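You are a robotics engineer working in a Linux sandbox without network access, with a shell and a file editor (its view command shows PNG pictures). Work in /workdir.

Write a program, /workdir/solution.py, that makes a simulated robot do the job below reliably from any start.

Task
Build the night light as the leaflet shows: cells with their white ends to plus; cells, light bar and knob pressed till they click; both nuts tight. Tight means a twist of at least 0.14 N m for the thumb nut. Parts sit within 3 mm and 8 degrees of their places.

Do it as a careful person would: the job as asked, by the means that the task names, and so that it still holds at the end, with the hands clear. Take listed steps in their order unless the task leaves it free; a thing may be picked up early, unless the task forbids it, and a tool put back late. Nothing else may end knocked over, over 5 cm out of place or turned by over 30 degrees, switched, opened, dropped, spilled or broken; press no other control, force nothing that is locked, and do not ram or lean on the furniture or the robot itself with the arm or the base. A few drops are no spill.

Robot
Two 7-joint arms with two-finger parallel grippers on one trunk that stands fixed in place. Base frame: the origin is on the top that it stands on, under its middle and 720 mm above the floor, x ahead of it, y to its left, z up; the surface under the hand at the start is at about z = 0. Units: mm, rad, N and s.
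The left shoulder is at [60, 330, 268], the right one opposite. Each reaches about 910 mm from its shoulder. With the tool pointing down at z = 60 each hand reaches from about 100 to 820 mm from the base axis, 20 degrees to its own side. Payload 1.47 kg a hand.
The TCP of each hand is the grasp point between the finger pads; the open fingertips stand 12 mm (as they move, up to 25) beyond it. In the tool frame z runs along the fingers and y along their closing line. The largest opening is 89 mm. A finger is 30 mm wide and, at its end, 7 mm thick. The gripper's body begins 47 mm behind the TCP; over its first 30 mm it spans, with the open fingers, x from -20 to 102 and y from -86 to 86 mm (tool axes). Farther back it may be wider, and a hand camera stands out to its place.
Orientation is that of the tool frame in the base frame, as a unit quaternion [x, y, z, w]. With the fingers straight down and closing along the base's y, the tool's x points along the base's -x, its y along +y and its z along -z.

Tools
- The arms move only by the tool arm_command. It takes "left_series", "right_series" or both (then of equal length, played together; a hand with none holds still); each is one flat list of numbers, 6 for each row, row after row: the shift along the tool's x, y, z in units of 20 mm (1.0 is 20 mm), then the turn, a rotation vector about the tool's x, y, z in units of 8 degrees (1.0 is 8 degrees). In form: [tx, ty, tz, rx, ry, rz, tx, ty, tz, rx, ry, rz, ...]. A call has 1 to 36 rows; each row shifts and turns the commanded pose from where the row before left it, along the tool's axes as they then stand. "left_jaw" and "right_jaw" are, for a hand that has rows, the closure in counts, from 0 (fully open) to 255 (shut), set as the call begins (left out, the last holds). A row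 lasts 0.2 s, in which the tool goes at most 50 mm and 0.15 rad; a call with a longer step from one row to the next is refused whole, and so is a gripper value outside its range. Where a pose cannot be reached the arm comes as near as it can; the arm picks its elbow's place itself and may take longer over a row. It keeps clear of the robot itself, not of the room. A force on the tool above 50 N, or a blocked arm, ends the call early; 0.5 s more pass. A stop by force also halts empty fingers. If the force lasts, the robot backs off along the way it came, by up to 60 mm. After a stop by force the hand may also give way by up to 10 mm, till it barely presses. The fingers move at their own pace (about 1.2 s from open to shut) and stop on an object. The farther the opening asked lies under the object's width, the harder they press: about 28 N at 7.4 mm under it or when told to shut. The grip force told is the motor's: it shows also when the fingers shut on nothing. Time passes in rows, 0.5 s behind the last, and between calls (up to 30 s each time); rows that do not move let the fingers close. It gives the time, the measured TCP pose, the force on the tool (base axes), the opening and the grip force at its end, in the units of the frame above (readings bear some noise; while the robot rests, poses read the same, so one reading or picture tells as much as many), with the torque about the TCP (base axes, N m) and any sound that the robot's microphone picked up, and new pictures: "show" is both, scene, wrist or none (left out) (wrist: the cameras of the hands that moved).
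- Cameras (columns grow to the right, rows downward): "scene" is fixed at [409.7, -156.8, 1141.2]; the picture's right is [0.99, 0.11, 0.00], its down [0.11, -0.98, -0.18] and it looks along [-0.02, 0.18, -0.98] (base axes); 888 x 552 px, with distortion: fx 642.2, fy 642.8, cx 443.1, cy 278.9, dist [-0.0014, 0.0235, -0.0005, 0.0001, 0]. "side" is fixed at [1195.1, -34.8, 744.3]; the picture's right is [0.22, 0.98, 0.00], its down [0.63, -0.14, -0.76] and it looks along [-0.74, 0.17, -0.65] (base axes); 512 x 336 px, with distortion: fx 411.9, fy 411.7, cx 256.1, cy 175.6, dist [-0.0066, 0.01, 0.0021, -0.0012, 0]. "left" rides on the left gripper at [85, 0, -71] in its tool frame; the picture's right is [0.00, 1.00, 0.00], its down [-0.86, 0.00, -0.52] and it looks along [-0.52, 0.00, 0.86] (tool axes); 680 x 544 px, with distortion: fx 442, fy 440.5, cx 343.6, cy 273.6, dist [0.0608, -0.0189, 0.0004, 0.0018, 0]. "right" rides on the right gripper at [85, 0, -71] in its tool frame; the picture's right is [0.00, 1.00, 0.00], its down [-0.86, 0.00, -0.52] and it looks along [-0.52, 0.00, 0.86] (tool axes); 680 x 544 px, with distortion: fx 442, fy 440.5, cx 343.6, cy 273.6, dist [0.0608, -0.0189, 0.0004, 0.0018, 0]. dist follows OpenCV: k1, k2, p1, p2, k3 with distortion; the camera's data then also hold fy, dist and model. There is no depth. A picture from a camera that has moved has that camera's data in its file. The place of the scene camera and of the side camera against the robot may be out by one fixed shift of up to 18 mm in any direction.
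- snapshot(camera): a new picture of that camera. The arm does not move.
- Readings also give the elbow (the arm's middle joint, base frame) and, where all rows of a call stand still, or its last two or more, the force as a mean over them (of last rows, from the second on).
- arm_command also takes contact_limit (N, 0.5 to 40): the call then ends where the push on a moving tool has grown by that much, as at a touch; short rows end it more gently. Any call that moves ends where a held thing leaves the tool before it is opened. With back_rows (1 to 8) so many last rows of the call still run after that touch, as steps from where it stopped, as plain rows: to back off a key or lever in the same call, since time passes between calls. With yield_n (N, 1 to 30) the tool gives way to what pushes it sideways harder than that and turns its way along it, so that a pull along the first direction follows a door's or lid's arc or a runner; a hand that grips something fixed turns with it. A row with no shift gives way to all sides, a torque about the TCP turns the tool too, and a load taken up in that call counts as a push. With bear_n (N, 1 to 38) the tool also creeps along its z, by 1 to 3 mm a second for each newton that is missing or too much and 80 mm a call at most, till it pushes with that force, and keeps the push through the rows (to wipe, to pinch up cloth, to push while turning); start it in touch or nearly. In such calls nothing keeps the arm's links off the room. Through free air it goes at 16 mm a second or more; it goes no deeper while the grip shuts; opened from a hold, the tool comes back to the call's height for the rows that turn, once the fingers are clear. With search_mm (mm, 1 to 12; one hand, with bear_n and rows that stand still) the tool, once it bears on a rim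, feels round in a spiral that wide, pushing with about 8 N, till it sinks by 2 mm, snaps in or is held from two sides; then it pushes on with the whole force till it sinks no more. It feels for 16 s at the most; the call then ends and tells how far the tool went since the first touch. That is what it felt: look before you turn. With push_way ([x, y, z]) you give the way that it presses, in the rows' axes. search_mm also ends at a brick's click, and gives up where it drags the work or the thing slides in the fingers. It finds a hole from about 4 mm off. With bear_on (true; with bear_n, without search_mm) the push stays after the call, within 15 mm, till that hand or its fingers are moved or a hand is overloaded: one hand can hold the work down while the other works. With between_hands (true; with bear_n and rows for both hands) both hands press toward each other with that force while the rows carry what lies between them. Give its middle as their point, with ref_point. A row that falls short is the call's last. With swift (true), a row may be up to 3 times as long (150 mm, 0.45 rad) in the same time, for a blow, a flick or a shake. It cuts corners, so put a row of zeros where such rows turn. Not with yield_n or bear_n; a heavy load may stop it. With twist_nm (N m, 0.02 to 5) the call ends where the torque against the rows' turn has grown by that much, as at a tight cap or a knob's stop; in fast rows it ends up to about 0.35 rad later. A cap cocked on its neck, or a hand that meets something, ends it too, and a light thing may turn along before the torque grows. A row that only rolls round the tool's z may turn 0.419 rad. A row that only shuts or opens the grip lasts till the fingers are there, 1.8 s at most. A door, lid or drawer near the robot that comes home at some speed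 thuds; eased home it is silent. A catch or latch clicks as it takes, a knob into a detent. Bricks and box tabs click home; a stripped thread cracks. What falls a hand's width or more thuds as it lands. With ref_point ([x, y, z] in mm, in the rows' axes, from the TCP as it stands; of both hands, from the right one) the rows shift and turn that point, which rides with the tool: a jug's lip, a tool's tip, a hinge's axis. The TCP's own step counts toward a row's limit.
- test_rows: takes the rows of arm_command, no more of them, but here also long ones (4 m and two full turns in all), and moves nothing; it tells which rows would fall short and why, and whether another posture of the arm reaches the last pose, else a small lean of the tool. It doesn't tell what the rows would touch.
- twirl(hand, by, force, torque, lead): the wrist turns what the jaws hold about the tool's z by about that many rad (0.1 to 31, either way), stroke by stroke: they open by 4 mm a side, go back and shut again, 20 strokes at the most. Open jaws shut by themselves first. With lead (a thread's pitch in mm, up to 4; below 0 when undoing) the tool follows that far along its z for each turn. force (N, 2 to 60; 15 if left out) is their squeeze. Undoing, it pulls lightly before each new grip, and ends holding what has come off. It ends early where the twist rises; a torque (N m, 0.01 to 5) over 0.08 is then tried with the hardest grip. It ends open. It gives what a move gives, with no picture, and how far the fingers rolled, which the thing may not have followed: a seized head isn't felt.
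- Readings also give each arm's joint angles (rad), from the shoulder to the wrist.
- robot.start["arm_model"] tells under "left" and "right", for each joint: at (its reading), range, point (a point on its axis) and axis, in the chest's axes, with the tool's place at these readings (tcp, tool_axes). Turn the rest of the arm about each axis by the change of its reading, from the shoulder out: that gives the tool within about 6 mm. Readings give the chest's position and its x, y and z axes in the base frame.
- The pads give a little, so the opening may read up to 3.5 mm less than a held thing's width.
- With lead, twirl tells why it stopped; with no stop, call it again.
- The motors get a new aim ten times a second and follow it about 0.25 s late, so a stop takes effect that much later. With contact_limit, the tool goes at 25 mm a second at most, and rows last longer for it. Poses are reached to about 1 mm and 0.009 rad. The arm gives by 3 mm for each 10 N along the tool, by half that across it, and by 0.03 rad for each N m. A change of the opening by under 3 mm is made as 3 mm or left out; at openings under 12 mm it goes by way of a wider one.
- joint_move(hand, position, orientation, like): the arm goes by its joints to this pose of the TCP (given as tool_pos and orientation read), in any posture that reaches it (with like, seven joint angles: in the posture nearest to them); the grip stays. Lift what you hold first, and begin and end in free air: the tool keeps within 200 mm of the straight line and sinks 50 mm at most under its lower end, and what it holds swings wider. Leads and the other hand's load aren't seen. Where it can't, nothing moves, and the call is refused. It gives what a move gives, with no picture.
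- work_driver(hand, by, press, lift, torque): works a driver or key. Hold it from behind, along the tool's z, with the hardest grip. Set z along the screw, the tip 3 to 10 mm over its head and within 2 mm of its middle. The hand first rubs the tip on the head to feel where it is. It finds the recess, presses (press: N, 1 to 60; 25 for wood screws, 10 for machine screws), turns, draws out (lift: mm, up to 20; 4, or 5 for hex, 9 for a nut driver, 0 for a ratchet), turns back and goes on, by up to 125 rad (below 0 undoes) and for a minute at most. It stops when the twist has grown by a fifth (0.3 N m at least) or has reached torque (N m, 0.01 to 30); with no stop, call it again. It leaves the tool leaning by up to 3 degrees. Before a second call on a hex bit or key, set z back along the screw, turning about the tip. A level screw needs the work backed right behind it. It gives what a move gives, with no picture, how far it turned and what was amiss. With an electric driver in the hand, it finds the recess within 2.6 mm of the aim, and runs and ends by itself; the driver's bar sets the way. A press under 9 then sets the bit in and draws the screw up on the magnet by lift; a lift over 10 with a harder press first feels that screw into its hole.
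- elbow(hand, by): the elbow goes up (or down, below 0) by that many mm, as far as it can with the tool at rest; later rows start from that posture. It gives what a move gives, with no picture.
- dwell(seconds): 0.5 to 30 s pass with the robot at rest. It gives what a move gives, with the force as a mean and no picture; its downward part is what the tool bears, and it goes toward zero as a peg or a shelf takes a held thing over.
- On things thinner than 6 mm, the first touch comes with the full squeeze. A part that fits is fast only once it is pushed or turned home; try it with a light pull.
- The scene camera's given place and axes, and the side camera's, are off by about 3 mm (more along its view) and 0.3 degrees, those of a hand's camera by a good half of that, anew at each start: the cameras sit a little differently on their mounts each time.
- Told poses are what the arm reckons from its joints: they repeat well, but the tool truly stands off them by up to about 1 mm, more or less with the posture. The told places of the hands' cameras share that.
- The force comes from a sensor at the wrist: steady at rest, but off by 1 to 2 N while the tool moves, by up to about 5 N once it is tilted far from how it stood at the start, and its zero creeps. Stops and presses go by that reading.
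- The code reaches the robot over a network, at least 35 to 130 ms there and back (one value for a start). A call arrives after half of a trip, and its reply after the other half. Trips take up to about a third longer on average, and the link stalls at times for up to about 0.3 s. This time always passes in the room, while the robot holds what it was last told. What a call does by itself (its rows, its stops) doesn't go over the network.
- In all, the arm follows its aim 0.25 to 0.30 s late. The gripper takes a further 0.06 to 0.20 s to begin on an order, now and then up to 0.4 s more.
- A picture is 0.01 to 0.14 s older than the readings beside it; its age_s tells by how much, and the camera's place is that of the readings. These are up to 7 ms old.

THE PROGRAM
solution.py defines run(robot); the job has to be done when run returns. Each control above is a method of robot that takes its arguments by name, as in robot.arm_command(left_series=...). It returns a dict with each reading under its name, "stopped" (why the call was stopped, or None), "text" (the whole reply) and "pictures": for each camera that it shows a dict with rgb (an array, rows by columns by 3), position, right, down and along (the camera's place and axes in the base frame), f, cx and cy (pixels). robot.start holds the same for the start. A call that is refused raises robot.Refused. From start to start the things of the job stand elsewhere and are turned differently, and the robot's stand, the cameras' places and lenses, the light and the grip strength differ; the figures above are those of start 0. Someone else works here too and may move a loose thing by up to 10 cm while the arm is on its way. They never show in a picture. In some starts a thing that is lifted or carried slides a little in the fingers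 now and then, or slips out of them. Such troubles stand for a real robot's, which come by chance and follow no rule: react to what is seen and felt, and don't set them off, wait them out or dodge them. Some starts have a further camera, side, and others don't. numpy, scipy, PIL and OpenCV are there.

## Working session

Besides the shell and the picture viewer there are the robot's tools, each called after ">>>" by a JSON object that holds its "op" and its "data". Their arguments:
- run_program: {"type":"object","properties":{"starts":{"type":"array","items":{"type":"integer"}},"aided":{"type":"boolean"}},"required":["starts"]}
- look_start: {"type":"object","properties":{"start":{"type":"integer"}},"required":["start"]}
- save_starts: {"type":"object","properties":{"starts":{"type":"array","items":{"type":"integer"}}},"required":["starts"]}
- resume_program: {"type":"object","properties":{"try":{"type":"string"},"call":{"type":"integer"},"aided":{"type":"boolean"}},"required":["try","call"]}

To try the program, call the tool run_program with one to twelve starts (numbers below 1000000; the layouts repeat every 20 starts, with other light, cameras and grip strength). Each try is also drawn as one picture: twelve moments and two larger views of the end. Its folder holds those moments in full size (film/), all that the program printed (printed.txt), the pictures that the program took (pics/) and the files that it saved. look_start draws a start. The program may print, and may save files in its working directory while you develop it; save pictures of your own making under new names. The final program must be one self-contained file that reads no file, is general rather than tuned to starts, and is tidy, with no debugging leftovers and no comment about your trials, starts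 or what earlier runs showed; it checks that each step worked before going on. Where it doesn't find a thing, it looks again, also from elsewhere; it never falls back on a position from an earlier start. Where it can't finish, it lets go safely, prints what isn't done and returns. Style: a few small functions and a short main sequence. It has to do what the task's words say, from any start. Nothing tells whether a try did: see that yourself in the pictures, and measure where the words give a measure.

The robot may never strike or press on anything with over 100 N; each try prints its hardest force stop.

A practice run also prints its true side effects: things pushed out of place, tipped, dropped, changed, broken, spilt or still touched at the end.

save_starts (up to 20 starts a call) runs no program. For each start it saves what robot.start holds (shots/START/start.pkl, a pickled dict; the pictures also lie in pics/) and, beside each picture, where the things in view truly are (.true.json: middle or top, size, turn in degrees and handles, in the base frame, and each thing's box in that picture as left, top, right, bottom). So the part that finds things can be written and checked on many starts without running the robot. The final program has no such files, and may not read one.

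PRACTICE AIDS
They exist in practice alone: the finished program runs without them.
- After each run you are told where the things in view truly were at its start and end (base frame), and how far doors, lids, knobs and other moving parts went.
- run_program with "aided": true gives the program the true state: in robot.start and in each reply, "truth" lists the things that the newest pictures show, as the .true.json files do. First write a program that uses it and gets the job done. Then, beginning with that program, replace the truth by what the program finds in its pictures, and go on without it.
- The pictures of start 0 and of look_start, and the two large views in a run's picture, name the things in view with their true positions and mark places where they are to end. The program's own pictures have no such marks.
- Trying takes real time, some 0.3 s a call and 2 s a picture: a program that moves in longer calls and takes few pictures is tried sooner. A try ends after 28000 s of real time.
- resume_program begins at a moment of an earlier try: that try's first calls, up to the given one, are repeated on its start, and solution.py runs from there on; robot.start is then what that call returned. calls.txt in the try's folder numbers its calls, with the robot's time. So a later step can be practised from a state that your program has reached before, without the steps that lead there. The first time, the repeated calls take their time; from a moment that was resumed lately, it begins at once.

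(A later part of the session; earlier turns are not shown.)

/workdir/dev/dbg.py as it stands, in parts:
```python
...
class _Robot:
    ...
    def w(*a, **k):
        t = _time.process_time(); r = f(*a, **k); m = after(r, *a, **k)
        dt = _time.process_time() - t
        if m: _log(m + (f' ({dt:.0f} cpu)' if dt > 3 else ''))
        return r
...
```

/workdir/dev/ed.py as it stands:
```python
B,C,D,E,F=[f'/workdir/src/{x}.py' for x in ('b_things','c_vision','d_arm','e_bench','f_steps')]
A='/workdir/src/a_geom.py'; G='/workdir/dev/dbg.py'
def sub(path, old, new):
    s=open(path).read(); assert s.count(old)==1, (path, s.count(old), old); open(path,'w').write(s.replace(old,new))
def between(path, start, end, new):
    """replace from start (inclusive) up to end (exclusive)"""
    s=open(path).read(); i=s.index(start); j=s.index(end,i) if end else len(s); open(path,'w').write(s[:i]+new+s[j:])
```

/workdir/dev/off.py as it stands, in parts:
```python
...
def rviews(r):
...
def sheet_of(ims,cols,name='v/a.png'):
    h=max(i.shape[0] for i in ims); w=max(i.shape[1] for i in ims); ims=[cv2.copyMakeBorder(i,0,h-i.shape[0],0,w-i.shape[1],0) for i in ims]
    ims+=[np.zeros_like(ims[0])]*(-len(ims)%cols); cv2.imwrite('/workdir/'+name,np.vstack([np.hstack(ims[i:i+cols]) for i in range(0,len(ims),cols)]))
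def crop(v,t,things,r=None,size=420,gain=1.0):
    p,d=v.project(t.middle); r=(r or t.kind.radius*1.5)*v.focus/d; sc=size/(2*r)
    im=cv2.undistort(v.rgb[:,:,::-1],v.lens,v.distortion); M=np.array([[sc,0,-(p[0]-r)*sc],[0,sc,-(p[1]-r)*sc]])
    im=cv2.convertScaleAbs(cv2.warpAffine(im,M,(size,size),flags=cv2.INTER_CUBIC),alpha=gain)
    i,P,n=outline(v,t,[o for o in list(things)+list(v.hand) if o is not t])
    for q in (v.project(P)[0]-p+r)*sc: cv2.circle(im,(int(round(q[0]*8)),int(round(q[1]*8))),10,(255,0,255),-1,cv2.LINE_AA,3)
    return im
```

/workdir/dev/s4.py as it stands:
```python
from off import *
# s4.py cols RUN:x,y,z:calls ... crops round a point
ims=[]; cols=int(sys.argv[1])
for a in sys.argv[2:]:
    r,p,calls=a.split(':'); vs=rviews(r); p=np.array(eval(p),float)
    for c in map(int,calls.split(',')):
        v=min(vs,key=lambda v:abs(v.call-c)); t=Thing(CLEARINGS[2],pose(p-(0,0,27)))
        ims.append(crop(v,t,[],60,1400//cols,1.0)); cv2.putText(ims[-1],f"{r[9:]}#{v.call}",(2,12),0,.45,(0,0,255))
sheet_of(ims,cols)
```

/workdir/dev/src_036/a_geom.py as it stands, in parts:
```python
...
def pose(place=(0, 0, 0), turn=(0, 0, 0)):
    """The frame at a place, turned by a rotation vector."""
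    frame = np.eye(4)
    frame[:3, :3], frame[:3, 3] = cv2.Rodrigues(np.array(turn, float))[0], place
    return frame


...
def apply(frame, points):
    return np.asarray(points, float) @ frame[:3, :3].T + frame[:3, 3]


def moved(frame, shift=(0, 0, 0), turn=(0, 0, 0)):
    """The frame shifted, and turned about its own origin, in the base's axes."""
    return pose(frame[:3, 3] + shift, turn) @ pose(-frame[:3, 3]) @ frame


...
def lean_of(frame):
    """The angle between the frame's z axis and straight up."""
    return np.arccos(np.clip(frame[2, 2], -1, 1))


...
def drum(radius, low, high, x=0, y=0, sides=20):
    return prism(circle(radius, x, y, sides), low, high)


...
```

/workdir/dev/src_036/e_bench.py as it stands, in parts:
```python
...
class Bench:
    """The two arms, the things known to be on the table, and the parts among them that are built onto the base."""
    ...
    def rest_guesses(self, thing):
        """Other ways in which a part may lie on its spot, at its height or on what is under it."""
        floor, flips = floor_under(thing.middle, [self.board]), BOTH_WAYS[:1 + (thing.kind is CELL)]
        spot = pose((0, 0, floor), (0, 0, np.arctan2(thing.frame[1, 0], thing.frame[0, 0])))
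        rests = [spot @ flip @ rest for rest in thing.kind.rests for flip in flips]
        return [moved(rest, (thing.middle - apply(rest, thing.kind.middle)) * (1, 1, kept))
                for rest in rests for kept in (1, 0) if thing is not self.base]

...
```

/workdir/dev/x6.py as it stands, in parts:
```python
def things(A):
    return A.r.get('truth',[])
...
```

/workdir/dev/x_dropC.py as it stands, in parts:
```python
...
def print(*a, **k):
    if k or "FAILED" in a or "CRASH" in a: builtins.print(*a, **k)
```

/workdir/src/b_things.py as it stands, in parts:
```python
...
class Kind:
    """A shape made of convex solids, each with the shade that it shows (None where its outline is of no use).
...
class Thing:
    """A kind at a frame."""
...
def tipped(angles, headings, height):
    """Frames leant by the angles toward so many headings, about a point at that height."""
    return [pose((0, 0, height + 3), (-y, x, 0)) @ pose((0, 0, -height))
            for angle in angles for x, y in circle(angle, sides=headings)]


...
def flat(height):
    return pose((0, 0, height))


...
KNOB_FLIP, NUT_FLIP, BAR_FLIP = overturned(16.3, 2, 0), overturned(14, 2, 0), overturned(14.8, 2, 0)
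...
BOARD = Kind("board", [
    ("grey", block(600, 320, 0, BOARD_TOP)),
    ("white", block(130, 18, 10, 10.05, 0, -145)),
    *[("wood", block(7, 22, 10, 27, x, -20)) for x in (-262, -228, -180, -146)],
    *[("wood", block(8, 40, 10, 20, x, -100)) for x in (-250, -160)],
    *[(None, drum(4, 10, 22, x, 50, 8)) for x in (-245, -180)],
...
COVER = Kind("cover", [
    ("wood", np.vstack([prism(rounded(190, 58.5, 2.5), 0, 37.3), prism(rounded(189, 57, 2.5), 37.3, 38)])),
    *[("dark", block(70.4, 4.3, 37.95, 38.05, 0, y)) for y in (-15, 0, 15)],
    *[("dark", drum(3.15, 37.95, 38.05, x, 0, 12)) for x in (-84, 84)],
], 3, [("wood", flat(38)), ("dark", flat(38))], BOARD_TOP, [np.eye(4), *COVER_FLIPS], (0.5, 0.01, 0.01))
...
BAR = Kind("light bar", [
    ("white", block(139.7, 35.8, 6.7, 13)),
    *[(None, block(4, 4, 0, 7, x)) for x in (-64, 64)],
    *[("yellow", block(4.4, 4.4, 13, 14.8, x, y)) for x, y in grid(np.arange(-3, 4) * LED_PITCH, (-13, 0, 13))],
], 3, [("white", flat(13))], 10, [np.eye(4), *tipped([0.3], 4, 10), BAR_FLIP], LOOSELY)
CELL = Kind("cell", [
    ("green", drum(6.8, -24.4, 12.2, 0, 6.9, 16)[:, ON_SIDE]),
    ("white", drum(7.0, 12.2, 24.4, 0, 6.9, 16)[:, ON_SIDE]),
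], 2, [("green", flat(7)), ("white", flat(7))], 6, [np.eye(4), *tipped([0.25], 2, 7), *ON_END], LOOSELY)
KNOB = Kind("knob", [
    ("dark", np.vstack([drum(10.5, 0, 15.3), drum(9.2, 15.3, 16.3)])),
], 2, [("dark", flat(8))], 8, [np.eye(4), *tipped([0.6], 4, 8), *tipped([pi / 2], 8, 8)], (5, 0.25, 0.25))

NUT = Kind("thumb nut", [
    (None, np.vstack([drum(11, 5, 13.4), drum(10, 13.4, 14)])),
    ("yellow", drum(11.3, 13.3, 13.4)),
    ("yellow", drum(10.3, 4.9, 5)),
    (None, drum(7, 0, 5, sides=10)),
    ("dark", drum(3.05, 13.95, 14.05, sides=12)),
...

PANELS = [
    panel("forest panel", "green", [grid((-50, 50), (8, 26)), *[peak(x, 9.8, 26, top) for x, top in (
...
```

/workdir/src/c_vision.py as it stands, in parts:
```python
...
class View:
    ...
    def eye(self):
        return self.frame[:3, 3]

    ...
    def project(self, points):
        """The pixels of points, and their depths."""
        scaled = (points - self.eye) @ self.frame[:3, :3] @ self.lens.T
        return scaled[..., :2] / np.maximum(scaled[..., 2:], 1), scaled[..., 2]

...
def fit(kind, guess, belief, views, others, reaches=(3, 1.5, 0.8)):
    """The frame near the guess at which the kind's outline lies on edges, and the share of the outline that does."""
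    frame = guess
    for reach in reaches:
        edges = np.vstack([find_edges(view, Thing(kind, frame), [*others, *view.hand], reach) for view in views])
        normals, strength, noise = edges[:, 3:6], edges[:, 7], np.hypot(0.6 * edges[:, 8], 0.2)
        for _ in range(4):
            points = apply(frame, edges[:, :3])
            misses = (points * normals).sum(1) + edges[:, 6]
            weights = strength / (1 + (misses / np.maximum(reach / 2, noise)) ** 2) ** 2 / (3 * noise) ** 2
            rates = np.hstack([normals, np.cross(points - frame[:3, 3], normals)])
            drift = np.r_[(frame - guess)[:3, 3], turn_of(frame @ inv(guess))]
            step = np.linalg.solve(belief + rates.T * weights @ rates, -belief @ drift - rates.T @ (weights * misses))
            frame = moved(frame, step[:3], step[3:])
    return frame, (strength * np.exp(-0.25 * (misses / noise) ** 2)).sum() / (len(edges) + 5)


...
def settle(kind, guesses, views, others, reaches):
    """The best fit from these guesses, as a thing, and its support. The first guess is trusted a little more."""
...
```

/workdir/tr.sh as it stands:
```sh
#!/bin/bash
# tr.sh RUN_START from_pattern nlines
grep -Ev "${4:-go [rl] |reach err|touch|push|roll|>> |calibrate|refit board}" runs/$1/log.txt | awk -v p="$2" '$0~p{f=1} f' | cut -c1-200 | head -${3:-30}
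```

View /workdir/v/a.png

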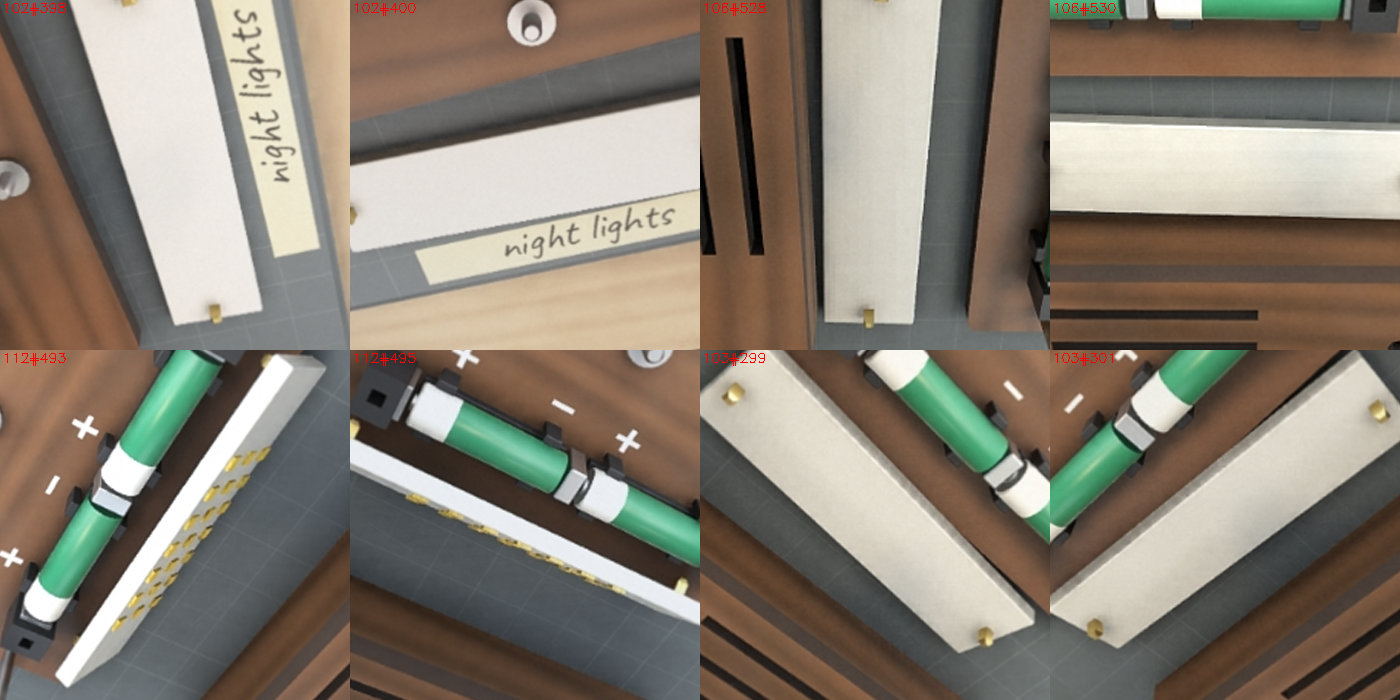

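```bash
cd /workdir; f() { ./tr.sh 037_start$1 "$2" 600 | grep -Ev "refit (base|cell|knob)|  held |seat\?|direct inf" | cut -c1-170 | head -$3; }; echo 103; f 103 "^#301" 16; echo 105; f 105 "^#425" 16; echo 106; f 106 "^#530" 16
```

```text
103
#301 542s   refit light bar n2 0.90 [400.7 39.9 21.8] yaw -139.0 lean 164.4 | d [0.7 -0.1 -1.2] yaw 41 tilt 165
#301 542s plan light bar passing inf 
#301 542s plan light bar detour inf 
#301 542s plan light bar detour inf 
#301 542s plan cover detour 0.3 left gap 72 grip [0.0 0.0 46.2] z [0.00 -0.00 -1.00] tool z [-0.00 0.00 -1.00]
#309 558s picked cover last look 0.96 [342.8 81.4 29.1] yaw 45.0 lean 0.3 in tool [0.3 0.0 27.3] gap 57.5 F [-0.1 0.0 0.0]
#316 570s released
#321 577s   refit light bar n2 0.95 [400.6 40.0 21.8] yaw -139.1 lean 164.5 | d [0.6 0.0 -1.2] yaw 41 tilt 165
#321 577s plan light bar passing inf 
#321 577s plan light bar detour inf 
#321 577s plan light bar detour inf 
#321 577s plan cover detour 0.3 left gap 72 grip [0.0 0.0 46.2] z [0.00 -0.00 -1.00] tool z [0.00 0.00 -1.00]
#327 591s picked cover last look 0.89 [340.3 85.4 28.9] yaw 29.9 lean 0.1 in tool [-0.1 0.0 26.9] gap 57.5 F [-0.5 -0.4 0.1]
#335 604s released
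#340 610s   refit light bar n2 0.95 [400.5 40.0 21.7] yaw -139.2 lean 164.4 | d [0.5 0.0 -1.3] yaw 41 tilt 165
#340 610s plan light bar passing inf 
105
#425 756s   refit light bar n2 0.96 [459.3 36.4 21.2] yaw 89.7 lean 160.6 | d [0.3 -0.6 -1.8] yaw 90 tilt 161
#425 756s plan light bar passing inf 
#425 756s plan light bar detour inf 
#425 756s plan light bar detour inf 
#425 756s plan cover detour 0.1 left gap 72 grip [-0.0 -0.0 46.2] z [0.00 0.00 -1.00] tool z [-0.00 0.00 -1.00]
#431 770s picked cover last look 0.86 [366.3 35.1 28.5] yaw 105.8 lean 0.0 in tool [-0.2 0.0 27.7] gap 57.7 F [-0.5 0.7 1.8]
#440 785s released
#445 792s   refit light bar n2 0.31 [460.7 32.2 11.6] yaw -90.2 lean 1.3 | d [1.7 -4.8 -11.4] yaw 90 tilt 161
#445 792s search light bar 0.71 [458.5 35.1 24.7] yaw 89.5 lean 150.5 | d [-0.5 -1.9 1.7] yaw 90 tilt 161 (16 cpu)
#449 814s   refit light bar n2 0.93 [459.4 36.3 21.2] yaw 89.7 lean 160.8 | d [0.4 -0.7 -1.8] yaw 90 tilt 161
#449 814s plan light bar passing inf 
#449 814s plan light bar detour inf 
#449 814s plan light bar detour inf 
#449 814s !!! TROUBLE no grip was found for the light bar 
#453 822s   refit light bar n2 0.00 [459.4 36.3 21.2] yaw 89.7 lean 161.0 | d [0.4 -0.7 -1.8] yaw 90 tilt 161
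#457 828s   refit light bar n2 0.38 [461.1 28.8 16.7] yaw -90.3 lean 19.3 | d [2.1 -8.2 -6.3] yaw 90 tilt 161
106
#530 978s   refit light bar n2 0.77 [435.0 73.9 17.2] yaw -91.8 lean 168.6 | d [-1.0 -1.1 0.2] yaw 88 tilt 180
#530 978s plan light bar passing inf 
#530 978s plan light bar detour inf 
#530 978s plan light bar detour inf 
#530 978s plan cover detour 0.1 right gap 72 grip [0.0 0.0 37.2] z [0.00 -0.00 -1.00] tool z [0.00 0.00 -1.00]
#537 993s picked cover last look 0.95 [384.3 98.8 28.1] yaw 89.6 lean 0.2 in tool [-0.4 -0.0 18.5] gap 57.6 F [-0.7 -0.9 2.1]
#546 1009s released
#551 1017s   refit light bar n2 0.81 [434.9 73.8 17.0] yaw -91.9 lean 168.7 | d [-1.1 -1.2 -0.0] yaw 88 tilt 180
#551 1017s plan light bar passing inf 
#551 1017s plan light bar detour inf 
#551 1017s plan light bar detour inf 
#551 1017s plan cover detour 0.2 right gap 72 grip [0.0 0.0 46.2] z [0.00 -0.00 -1.00] tool z [-0.00 0.00 -1.00]
#557 1031s picked cover last look 0.86 [380.6 -97.5 27.9] yaw 90.0 lean 0.2 in tool [-0.1 -0.0 27.0] gap 57.6 F [0.1 0.2 -0.2]
#564 1044s released
#569 1052s   refit light bar n2 0.80 [435.1 73.8 17.3] yaw -91.9 lean 168.4 | d [-0.9 -1.2 0.3] yaw 88 tilt 180
#569 1052s plan light bar passing inf 
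```

```bash
cd /workdir; for s in 101 102 103 104 105 106 107 108 109 110 111 112; do echo "== $s: $(grep -E 'TROUBLE|DONE' runs/037_start$s/log.txt | sed -E 's/ [0-9]+s !!! TROUBLE//; s/ [0-9]+s === DONE/ OK/; s/DRILL dropped (.*) at.*/v \1/; s/the //g; s/light //; s/thumb //' | awk '{c=$1; $1=""; if ($0!=p) printf "%s%s;", c, $0; else printf "+"; p=$0}')"; done
```

```text
== 101: #36 v cell;++#185 OK cell (40 cpu);#212 v cell;++#322 cell was not found;+++++#609 cell could not be put in its place;#627 v bar;+#671 no grip was found for bar;+++++#711 bar could not be put in its place;#1080 cover could not be put in its place;
== 102: #39 v cell;++#189 OK cell (25 cpu);#209 v cell;++#356 OK cell (34 cpu);#379 v bar;#400 no grip was found for bar;+++++#440 bar could not be put in its place;#459 v cover;#518 OK cover (35 cpu);#534 v nut;+#670 nut was not found;+++++#1196 nut could not be put in its place;#1226 v knob;+#1293 knob is not where it was;#1413 OK knob (57 cpu);
== 103: #38 v cell;+#95 OK cell (15 cpu);#115 v cell;++#264 OK cell (21 cpu);#280 v bar;#654 bar could not be put in its place;#671 v cover;#718 OK cover (28 cpu);#734 v nut;++#821 OK nut (33 cpu);#837 v knob;+#904 OK knob (12 cpu);
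== 104: #38 v cell;+#146 cell was not found;+++++#423 cell could not be put in its place;#475 cell was not found;+++++#753 cell could not be put in its place;#773 v bar;+#883 OK bar (37 cpu);#899 v cover;#934 OK cover (15 cpu);#950 v nut;++#1041 OK nut (21 cpu);#1058 v knob;+#1215 OK knob (35 cpu);
== 105: #40 v cell;++#175 OK cell (27 cpu);#196 v cell;++#344 OK cell (38 cpu);#361 v bar;+#449 no grip was found for bar;+++++#493 bar could not be put in its place;#509 v cover;#581 OK cover (19 cpu);#603 v nut;+#668 nut is not where it was;+++++#758 nut could not be put in its place;#816 v knob;#894 knob is not where it was;++#1073 v knob;#1135 knob slipped out of fingers;#1191 OK knob (160 cpu);
== 106: #64 v cell;++#258 OK cell (36 cpu);#299 v cell;++#471 OK cell (33 cpu);#487 v bar;+#767 cover slipped out of fingers;+#856 bar could not be put in its place;#873 v cover;#907 OK cover (19 cpu);#928 v nut;++#1030 OK nut (52 cpu);#1049 v knob;+#1127 OK knob (12 cpu);
== 107: #33 cell was not caught 0.0;#66 v cell;++#210 OK cell (29 cpu);#231 v cell;++#373 OK cell (25 cpu);#393 v bar;+#498 OK bar (35 cpu);#514 v cover;#590 OK cover (49 cpu);#607 v nut;++#784 OK nut (85 cpu);#808 v knob;+#943 knob was not found;++#1157 OK knob (178 cpu);
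== 108: #36 v cell;++#211 OK cell (25 cpu);#262 v cell;++#434 OK cell (39 cpu);#456 v bar;+#611 OK bar (43 cpu);#626 v cover;#659 OK cover (6 cpu);#677 v nut;++#763 nut is not where it was;+#799 nut slipped out of fingers;#816 nut is not where it was;++#848 nut could not be put in its place;#893 v knob;+#1054 arm found no way;#1225 OK knob (112 cpu);
== 109: #44 v cell;#68 cell is not where it was;+#121 v cell;+#202 OK cell (49 cpu);#222 v cell;++#345 OK cell (32 cpu);#360 v bar;+#453 OK bar (25 cpu);#469 v cover;#560 OK cover (72 cpu);#578 v nut;#611 nut is not where it was;#721 nut was not found;++#949 v nut;#994 nut is not where it was;+#1015 nut could not be put in its place;#1037 v knob;+#1157 OK knob (17 cpu);
== 110: #37 v cell;++#193 OK cell (28 cpu);#236 v cell;+#298 cell is out of reach;+++++#338 cell could not be put in its place;#359 v bar;+#581 OK bar (37 cpu);#598 v cover;#607 no grip was found for cover;+++++#647 cover could not be put in its place;
== 111: #43 v cell;#68 cell is not where it was;#126 v cell;+#259 OK cell (52 cpu);#286 v cell;++#461 OK cell (35 cpu);#477 v bar;#498 bar is not where it was;#508 no grip was found for bar;#533 bar is not where it was;#589 v bar;#720 OK bar (87 cpu);#738 v cover;#796 OK cover (9 cpu);#817 v nut;+#1003 nut is not where it was;+#1116 v nut;#1234 nut was not found;#1307 OK nut (314 cpu);#1325 v knob;+#1446 OK knob (149 cpu);
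== 112: #63 v cell;++#237 OK cell (44 cpu);#255 v cell;++#431 OK cell (36 cpu);#453 v bar;+#495 no grip was found for bar;+++++#543 bar could not be put in its place;#562 v cover;#574 cover is not where it was;#761 cover does not go in;#791 cover was not caught 57.5;+++#849 cover could not be put in its place;
```

```bash
cd /workdir; f() { ./tr.sh 037_start$1 "$2" 600 | grep -Ev "refit (base|cell|knob|light)|  held |seat\?|direct inf|passing" | sed 's/thumb //' | cut -c1-140 | head -$3; }; echo 102; f 102 "DRILL dropped thumb" 300 | awk '/DRILL/{n++} n>=2' | head -9; echo 105; f 105 "DRILL dropped thumb" 300 | awk '/DRILL/{n++} n>=2' | head -9;  echo 108; f 108 "DRILL dropped thumb" 300 | awk '/DRILL/{n++} n>=3' | head -14; echo 109; f 109 "DRILL dropped thumb" 300 | head -12; echo 110;  f 110 "^#2[6-9]" 12; f 110 "DRILL dropped cover" 6
```

```text
102
#569 1042s !!! TROUBLE DRILL dropped nut at [446 -26 133] base [-5 -17 123] 
#578 1055s   refit nut n2 0.09 [446.6 -28.4 24.9] yaw -83.8 lean 90.0 | d [-37.4 20.6 4.9] yaw 91 tilt 90
#586 1068s   refit nut n2 0.11 [448.6 -25.7 22.6] yaw -1.4 lean 90.0 | d [-35.4 23.3 2.6] yaw 91 tilt 90
#586 1068s search nut 0.55 [514.7 107.0 20.2] yaw 13.9 lean 51.6 | d [30.7 156.0 0.2] yaw 91 tilt 90 (14 cpu)
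#591 1090s   refit nut n2 0.00 [515.5 108.3 19.7] yaw 12.4 lean 51.5 | d [31.5 157.3 -0.3] yaw 91 tilt 90
#596 1098s   refit nut n2 0.45 [486.2 -49.8 23.5] yaw 1.5 lean 90.1 | d [2.2 -0.8 3.5] yaw 91 tilt 90
#609 1120s search nut 0.42 [484.8 -49.5 18.4] yaw -4.4 lean 51.7 | d [0.8 -0.5 -1.6] yaw 91 tilt 90 (20 cpu)
#614 1148s   refit nut n2 0.42 [481.2 -48.6 22.0] yaw 174.4 lean 179.9 | d [-2.8 0.4 2.0] yaw 91 tilt 90
#618 1156s   refit nut n2 0.21 [306.1 -237.0 24.2] yaw -76.8 lean 89.9 | d [51.1 -152.0 -4.8] yaw 45 tilt 0
105
#636 1192s !!! TROUBLE DRILL dropped nut at [504 16 137] base [13 11 128] 
#645 1206s   refit nut n2 0.19 [502.1 14.9 63.4] yaw 54.3 lean 0.2 | d [23.1 16.9 -1.6] yaw 155 tilt 180
#653 1219s   refit nut n2 0.18 [502.1 15.2 63.5] yaw 53.6 lean 0.2 | d [23.1 17.2 -1.5] yaw 155 tilt 180
#653 1219s search nut 0.53 [455.8 -40.7 20.2] yaw 14.3 lean 51.6 | d [-23.2 -38.7 -44.8] yaw 155 tilt 180 (14 cpu)
#657 1240s   refit nut n2 0.31 [458.6 -41.3 20.1] yaw -11.1 lean 90.0 | d [-20.4 -39.3 -44.9] yaw 155 tilt 180
#661 1248s   refit nut n2 0.47 [478.4 -2.5 72.0] yaw -133.2 lean 170.2 | d [-0.6 -0.5 7.0] yaw 155 tilt 180
#665 1255s   refit nut n4 0.48 [478.5 -2.6 72.4] yaw 176.6 lean 170.4 | d [-0.5 -0.6 7.4] yaw 155 tilt 180
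#665 1255s plan nut detour 23.7 right gap 35 grip [-11.0 -0.0 -8.7] z [0.52 0.00 0.86] tool z [-0.36 0.01 -0.93] (8 cpu)
#665 1255s plan nut detour 23.7 right gap 35 grip [-11.0 -0.0 -8.7] z [0.52 0.00 0.86] tool z [-0.36 0.01 -0.93] (8 cpu)
108
#730 1270s !!! TROUBLE DRILL dropped nut at [495 141 137] base [41 24 127] 
#739 1284s   refit nut n2 0.07 [495.9 142.2 64.1] yaw -33.9 lean 0.6 | d [-18.1 -16.8 -0.9] yaw 76 tilt 180
#747 1296s   refit nut n2 0.07 [494.8 142.6 62.4] yaw -32.3 lean 0.6 | d [-19.2 -16.4 -2.6] yaw 76 tilt 180
#747 1296s search nut 0.54 [464.2 47.8 20.2] yaw -0.3 lean 51.6 | d [-49.8 -111.2 -44.8] yaw 76 tilt 180 (10 cpu)
#752 1316s   refit nut n2 0.15 [466.1 47.8 20.5] yaw -1.0 lean 90.0 | d [-47.9 -111.2 -44.5] yaw 76 tilt 180
#756 1323s   refit nut n2 0.48 [513.0 159.8 72.4] yaw -179.1 lean 172.4 | d [-1.0 0.8 7.4] yaw 76 tilt 180
#760 1330s   refit nut n4 0.47 [513.2 159.6 73.2] yaw 165.9 lean 172.6 | d [-0.8 0.6 8.2] yaw 76 tilt 180
#760 1330s plan nut detour 24.1 left gap 35 grip [-11.0 -0.0 -8.7] z [0.52 0.00 0.86] tool z [-0.39 0.10 -0.92] (7 cpu)
#760 1330s plan nut detour 24.1 left gap 35 grip [-11.0 -0.0 -8.7] z [0.52 0.00 0.86] tool z [-0.39 0.10 -0.92] (7 cpu)
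#763 1352s !!! TROUBLE the nut is not where it was 
#772 1366s   refit nut n2 0.48 [513.5 159.8 73.4] yaw 162.5 lean 172.7 | d [-0.5 0.8 8.4] yaw 76 tilt 180
#776 1374s   refit nut n4 0.46 [513.3 159.7 73.0] yaw 161.3 lean 172.7 | d [-0.7 0.7 8.0] yaw 76 tilt 180
#776 1374s plan nut detour 24.6 left gap 35 grip [-7.5 -0.0 -10.8] z [0.52 0.00 0.86] tool z [-0.38 0.13 -0.92] (7 cpu)
#776 1374s plan nut detour 24.6 left gap 35 grip [-11.0 -0.0 -8.7] z [0.52 0.00 0.86] tool z [-0.38 0.13 -0.92] (7 cpu)
109
#578 1083s !!! TROUBLE DRILL dropped nut at [503 80 134] base [79 17 124] 
#588 1097s   refit nut n2 0.00 [503.2 78.6 26.7] yaw 44.2 lean 0.3 | d [-5.8 29.6 -38.3] yaw -87 tilt 180
#597 1110s   refit nut n2 0.00 [503.3 78.7 26.8] yaw 44.2 lean 0.3 | d [-5.7 29.7 -38.2] yaw -87 tilt 180
#597 1110s search nut 0.57 [510.6 49.7 66.3] yaw 174.9 lean 170.9 | d [1.6 0.7 1.3] yaw -87 tilt 180 (11 cpu)
#601 1127s   refit nut n2 0.50 [510.6 49.6 66.3] yaw 174.2 lean 170.9 | d [1.6 0.6 1.3] yaw -87 tilt 180
#605 1138s   refit nut n4 0.48 [510.7 49.4 66.5] yaw 39.6 lean 170.8 | d [1.7 0.4 1.5] yaw -87 tilt 180
#605 1138s plan nut detour 28.0 left gap 35 grip [-4.1 -0.0 -12.8] z [0.52 0.00 0.86] tool z [0.29 0.23 -0.93] (4 cpu)
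#605 1138s plan nut detour 28.0 left gap 35 grip [-4.1 -0.0 -12.8] z [0.52 0.00 0.86] tool z [0.29 0.23 -0.93] (4 cpu)
#611 1160s !!! TROUBLE the nut is not where it was 
#620 1180s   refit nut n2 0.45 [510.3 49.0 66.0] yaw 41.8 lean 180.0 | d [1.3 0.0 1.0] yaw -87 tilt 180
#624 1187s   refit nut n4 0.48 [509.8 49.1 66.2] yaw 49.6 lean 179.9 | d [0.8 0.1 1.2] yaw -87 tilt 180
#624 1187s plan nut detour 30.3 left gap 35 grip [0.4 -0.0 -13.2] z [0.33 0.00 0.94] tool z [-0.33 0.05 -0.94] (7 cpu)
110
#263 505s plan cell direct 0.2 right gap 27 grip [0.0 0.0 28.7] z [0.00 -0.00 -1.00] tool z [-0.00 0.00 -1.00]
#269 515s picked cell last look 0.86 [391.1 106.4 16.9] yaw 59.9 lean 0.1 in tool [0.3 -0.0 22.1] gap 14.1 F [0.2 0.5 -0.1]
#276 526s !!! TROUBLE DRILL dropped cell at [433 26 96] base [-24 31 86] 
#294 555s search cell 0.47 [469.2 44.2 26.5] yaw -136.2 lean 14.4 | d [-10.8 -9.8 -4.5] yaw 45 tilt 127 (9 cpu)
#298 571s plan cell detour inf  (8 cpu)
#298 571s plan cell detour inf  (5 cpu)
#298 571s plan cell detour inf  (8 cpu)
#298 571s plan cell detour inf  (5 cpu)
#298 571s !!! TROUBLE the cell is out of reach 
#306 612s plan cell detour inf  (7 cpu)
#306 612s plan cell detour inf  (5 cpu)
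#306 612s plan cell detour inf  (7 cpu)
#598 1237s !!! TROUBLE DRILL dropped cover at [493 -5 136] base [-1 -33 126] 
#607 1251s   refit cover n2 0.84 [491.9 -1.9 38.8] yaw -133.0 lean 179.7 | d [-0.1 0.1 -0.2] yaw -133 tilt 0
#607 1251s plan cover detour inf 
#607 1251s plan cover detour inf 
#607 1251s plan cell detour inf  (7 cpu)
#607 1251s plan cell detour inf  (4 cpu)
```

```bash
cd /workdir/dev; sed -i 's/\[\],60,1400/[],float(os.environ.get("R",60)),1400/' s4.py; R=30 python s4.py 6 037_start102:484,-49,20:594,596,612,614 037_start105:479,-2,65:659,661,663,665 037_start108:514,159,65:754,756 037_start109:509,49,65:599,601 037_start110:480,54,31:296,298 037_start110:469,44,27:296,298 037_start110:492,-2,39:605,607 2>&1 | tail -3
```

```text
(no output)
```

View /workdir/v/a.png

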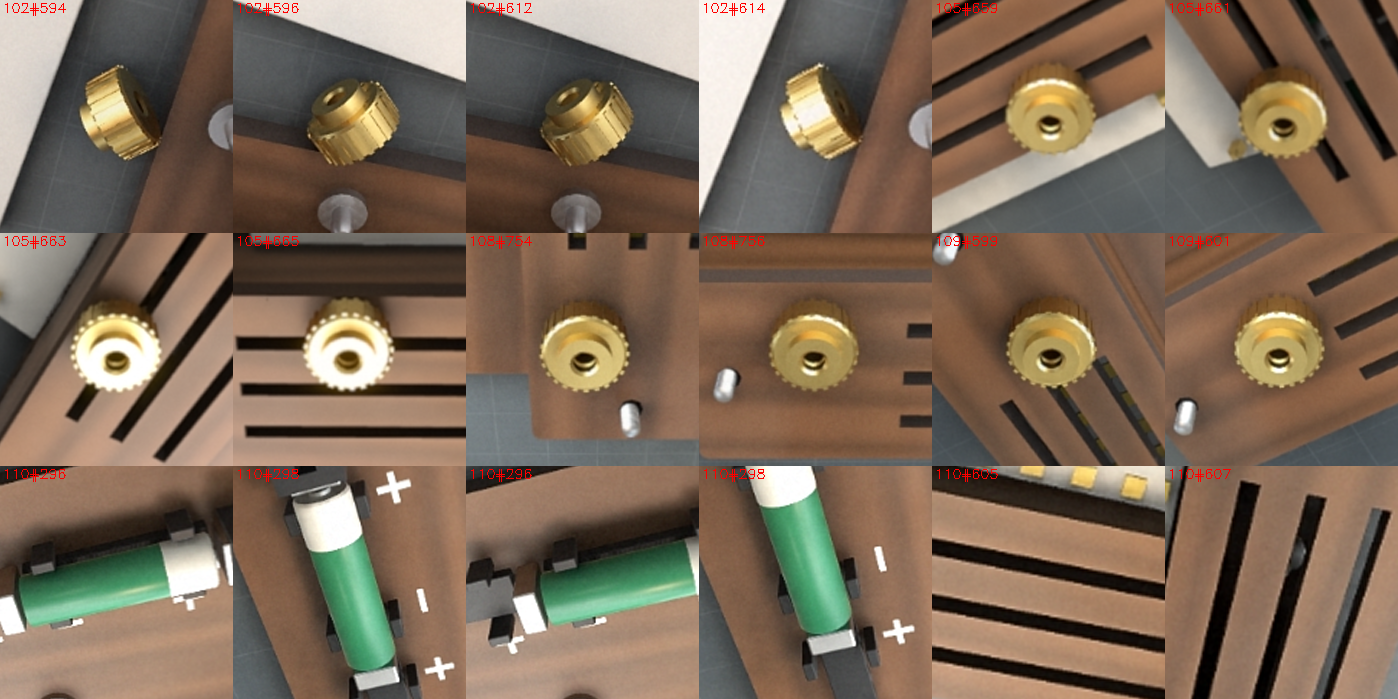

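```bash
cd /workdir/dev; cat > cases.py <<'EOF'
"""close view pairs of recorded aided runs, with the true part"""
import os
os.environ['OMP_NUM_THREADS']=os.environ['OPENBLAS_NUM_THREADS']='1'
from off import *
cv2.setNumThreads(1)
NM={NUT:'nut',BAR:'light bar',CELL:'cell',KNOB:'knob',COVER:'cover'}
def cases(kind,runs,near=22):
    for r in runs:
        V=rviews(r); seen=[]
        for i in range(5,len(V)-1):
            a,b=V[i-1],V[i]
            if b.call-a.call>4 or a.d['held'] or b.d['held'] or min(a.d['gap'],b.d['gap'])<80 or not b.d['truth']: continue
            for t in b.d['truth']:
                c=np.array(t['centre'],float)
                if NM[kind] in t['name'] and all(norm(v.project(c)[0]-(343,273))*v.project(c)[1]/v.focus<near and v.project(c)[1]<260+kind.radius for v in (a,b)):
                    if sum(norm(c-s)<3 for s in seen)>=2: continue
                    seen.append(c); T=V[i+1].things; mine=min((o for o in T if o.kind is kind),key=lambda o:norm(o.middle-c),default=None)
                    if mine is None: continue
                    yield r,[a,b],[o for o in T if o is not mine],t,c,mine
def bench_with(others):
    b=Bench.__new__(Bench); b.things=list(others); b.arms=[]; b.built=[]; b.board=[t for t in others if t.kind is BOARD][0]; b.base=[t for t in others if t.kind.name=='base'][0]; return b
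R37=[f'037_start{s}' for s in range(101,113)]
EOF
cat > e1.py <<'EOF'
from cases import *
kind=eval(sys.argv[1]); rng=np.random.default_rng(0); out={}; bad=[]
for r,vs,T,t,c,mine in cases(kind,R37):
    b=bench_with(T); th=Thing(kind,moved(mine.frame,c-mine.middle+rng.normal(0,2,3))); b.things.append(th)
    th.frame=moved(pose(turn=(0,0,np.arctan2(th.frame[1,0],th.frame[0,0]))),th.middle-apply(pose(turn=(0,0,np.arctan2(th.frame[1,0],th.frame[0,0]))),kind.middle))
    f,s=settle(kind,[th.frame,*b.rest_guesses(th)],vs,T,(5,3,1.5,.8)); tl=t['tilt']; d=f.middle-c; dl=np.degrees(lean_of(f.frame))-tl
    cls='up' if tl<25 else 'flip' if tl>150 else 'side'; out.setdefault(cls,[]).append((s,*abs(d),abs(dl)))
    if s<.5 or norm(d)>3.5 or abs(dl)>(12 if kind is NUT else 5): bad.append(f"{r[-3:]}#{vs[1].call} t{tl} s{s:.2f} d{norm(d):.0f} l{dl:.0f}")
for k,v in out.items(): v=np.array(v); print(k,len(v),'median',np.median(v,0).round(2),'min s',v[:,0].min().round(2))
print(len(bad),'; '.join(bad))
EOF
time python e1.py NUT & (sleep 1; python e1.py BAR); wait
```

```text
up 46 median [0.87 0.4  0.31 0.71 0.38] min s 0.68
flip 12 median [0.85 0.71 0.69 1.76 5.24] min s 0.0
side 6 median [0.8  0.42 0.52 0.49 0.45] min s 0.51
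8 102#400 t180 s0.75 d3 l-12; 105#445 t161 s0.15 d2 l-142; 105#778 t164 s0.00 d1 l-164; 106#530 t180 s0.77 d1 l-11; 106#551 t180 s0.81 d2 l-11; 111#508 t172 s0.76 d3 l-10; 112#495 t55 s0.58 d10 l123; 112#503 t55 s0.51 d11 l120
up 44 median [0.63 0.43 0.28 1.22 0.07] min s 0.0
side 12 median [0.41 0.53 0.82 1.06 0.12] min s 0.29
flip 18 median [0.5  0.42 0.4  1.17 0.09] min s 0.4
26 102#596 t90 s0.45 d4 l0; 102#614 t90 s0.43 d4 l90; 102#873 t90 s0.40 d1 l0; 102#891 t90 s0.39 d1 l0; 105#661 t180 s0.47 d3 l-27; 105#663 t180 s0.40 d1 l-180; 106#937 t0 s0.66 d4 l180; 106#945 t0 s0.68 d4 l180; 107#663 t52 s0.42 d2 l43; 107#1040 t0 s0.00 d4 l0; 108#756 t180 s0.48 d1 l-0; 108#758 t180 s0.47 d1 l-0; 108#858 t0 s0.00 d1 l0; 109#601 t180 s0.50 d3 l-26; 109#649 t90 s0.41 d2 l-0; 109#667 t90 s0.41 d1 l0; 109#962 t90 s0.58 d4 l6; 109#964 t90 s0.40 d2 l0; 111#839 t180 s0.45 d1 l-0; 111#841 t180 s0.47 d4 l-180; 111#959 t180 s0.41 d3 l-180; 111#961 t180 s0.57 d2 l-90; 111#1046 t180 s0.49 d2 l-0; 111#1048 t180 s0.58 d3 l-25; 111#1159 t90 s0.37 d2 l0; 111#1161 t90 s0.29 d5 l-0
real	1m33.580s
user	1m31.012s
sys	0m1.095s
```

```bash
cd /workdir; cp -r src dev/src_037; PYTHONPATH=dev python - <<'EOF'
from ed import *
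between(B,'NUT = Kind("thumb nut"','PANELS = [','''NUT_HOLES = [("dark", drum(3.05, z - 0.05, z + 0.05, sides=12)) for z in (0, 14)]
NUT = Kind("thumb nut", [
    (None, drum(11.7, 5.7, 13.3)), (None, drum(7, 0, 14, sides=10)), *NUT_HOLES,
    *[("yellow", drum(11.3, z - 0.05, z + 0.05)) for z in (5.65, 13.35)],
], 2, [("yellow", flat(13.35))], 20, [flat(12), np.eye(4), NUT_FLIP, *tipped([0.9, pi / 2], 8, 7.5)], (3, 0.02, 0.02))

LYING_NUT = Kind("thumb nut", [("yellow", drum(11.2, 5, 14)), ("yellow", drum(7, 0, 5, sides=14)), *NUT_HOLES], 2)

''')
sub(C,'''    frame = guess
    for reach in reaches:''','''    frame, kind = guess, LYING_NUT if kind is NUT and abs(guess[2, 2]) < 0.8 else kind
    for reach in reaches:''')
EOF
cd dev; python e1.py NUT
```

```text
up 44 median [0.68 0.44 0.21 1.04 0.12] min s 0.0
side 12 median [0.53 0.2  0.42 0.53 0.13] min s 0.39
flip 18 median [0.61 0.45 0.45 0.35 4.16] min s 0.48
7 102#873 t90 s0.39 d2 l-39; 106#937 t0 s0.51 d3 l180; 107#1040 t0 s0.00 d4 l0; 108#858 t0 s0.00 d1 l0; 109#964 t90 s0.49 d1 l-0; 111#1132 t180 s0.48 d1 l-0; 111#1159 t90 s0.47 d1 l0
```

```bash
cd /workdir/dev; cat > e2.py <<'EOF'
from cases import *
kind=eval(sys.argv[1]); want=sys.argv[2:]; ims=[]; rng=np.random.default_rng(0)
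for r,vs,T,t,c,mine in cases(kind,sorted({'037_start'+w[:3] for w in want})):
    if f"{r[-3:]}#{vs[1].call}" not in want: continue
    b=bench_with(T); U=pose(turn=(0,0,np.arctan2(mine.frame[1,0],mine.frame[0,0]))); th=Thing(kind,moved(U,c-apply(U,kind.middle))); b.things.append(th)
    f,s=settle(kind,[th.frame,*b.rest_guesses(th)],vs,T,(5,3,1.5,.8))
    if kind is NUT and abs(f.frame[2,2])<.8: f=Thing(LYING_NUT,f.frame)
    for v in vs: ims.append(crop(v,f,T,float(os.environ.get('R',20)),int(os.environ.get('S',233)))); cv2.putText(ims[-1],f"{r[-3:]}#{v.call} {s:.2f} l{np.degrees(lean_of(f.frame)):.0f}",(2,12),0,.45,(0,0,255))
sheet_of(ims,int(os.environ.get('C',6)))
EOF
python e2.py NUT 102#873 106#937 107#1040 108#858 109#964 111#1132 111#1159 106#945 105#661
```

```text
(no output)
```

View /workdir/v/a.png

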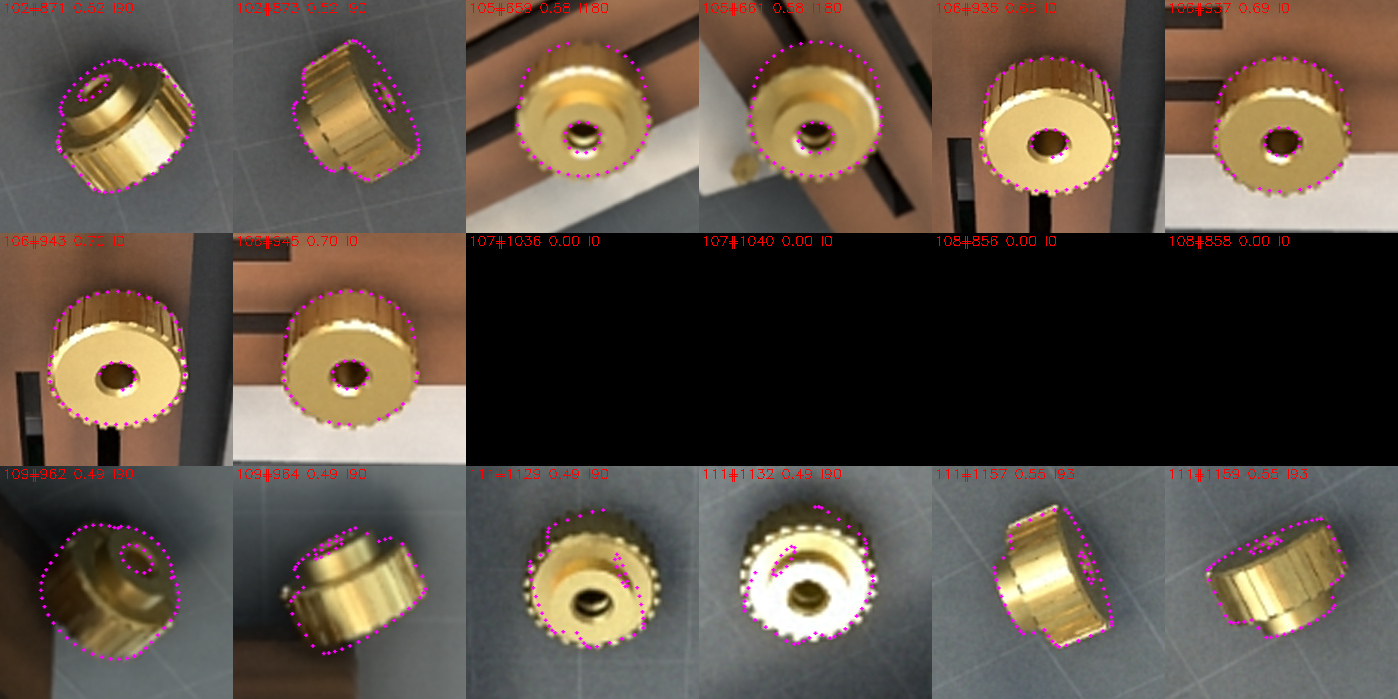

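```bash
cd /workdir; PYTHONPATH=dev python - <<'EOF'
from ed import *
between(B,'NUT_HOLES = [','PANELS = [','''NUT_HOLES = [("dark", drum(3.05, z - 0.05, z + 0.05, sides=12)) for z in (0, 14)]
NUT_BODY = [np.vstack([drum(11, 5.6, 13.4), drum(10, 5, 14)]), drum(7, 0, 5, sides=14)]
NUT, LYING_NUT, OVERTURNED_NUT = (Kind(
    "thumb nut", [*[(shade, corners) for corners in NUT_BODY], ("yellow", drum(11.3, z - 0.05, z + 0.05)), *NUT_HOLES],
    2, [("yellow", flat(13.35))], 20, [flat(12), np.eye(4), NUT_FLIP, *tipped([0.9, pi / 2], 8, 7.5)], (3, 0.02, 0.02),
) for shade, z in ((None, 13.35), ("yellow", 9), (None, 5.65)))

''')
sub(C,'''    frame, kind = guess, LYING_NUT if kind is NUT and abs(guess[2, 2]) < 0.8 else kind
''','''    frame = guess
    if kind is NUT and guess[2, 2] < 0.8:
        kind = LYING_NUT if guess[2, 2] > -0.8 else OVERTURNED_NUT
''')
EOF
cd dev; python e1.py NUT;  python e2.py NUT 102#873 106#937 109#964 111#1132 111#1159 106#945 105#661 111#841 109#601
```

```text
up 44 median [0.73 0.35 0.29 0.72 0.15] min s 0.0
side 12 median [0.46 0.22 0.38 1.15 0.07] min s 0.42
flip 18 median [0.66 0.4  0.29 0.4  0.08] min s 0.61
15 102#614 t90 s0.47 d1 l0; 102#873 t90 s0.43 d1 l-0; 102#891 t90 s0.45 d1 l-0; 107#663 t52 s0.48 d2 l-0; 107#1040 t0 s0.00 d4 l0; 108#809 t180 s0.65 d3 l-180; 108#858 t0 s0.00 d1 l0; 109#601 t180 s0.65 d4 l-180; 109#603 t180 s0.64 d4 l-180; 109#649 t90 s0.43 d3 l-0; 109#667 t90 s0.44 d2 l-0; 109#962 t90 s0.51 d6 l-38; 111#841 t180 s0.65 d4 l-180; 111#1159 t90 s0.42 d3 l0; 111#1161 t90 s0.42 d2 l-0
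```

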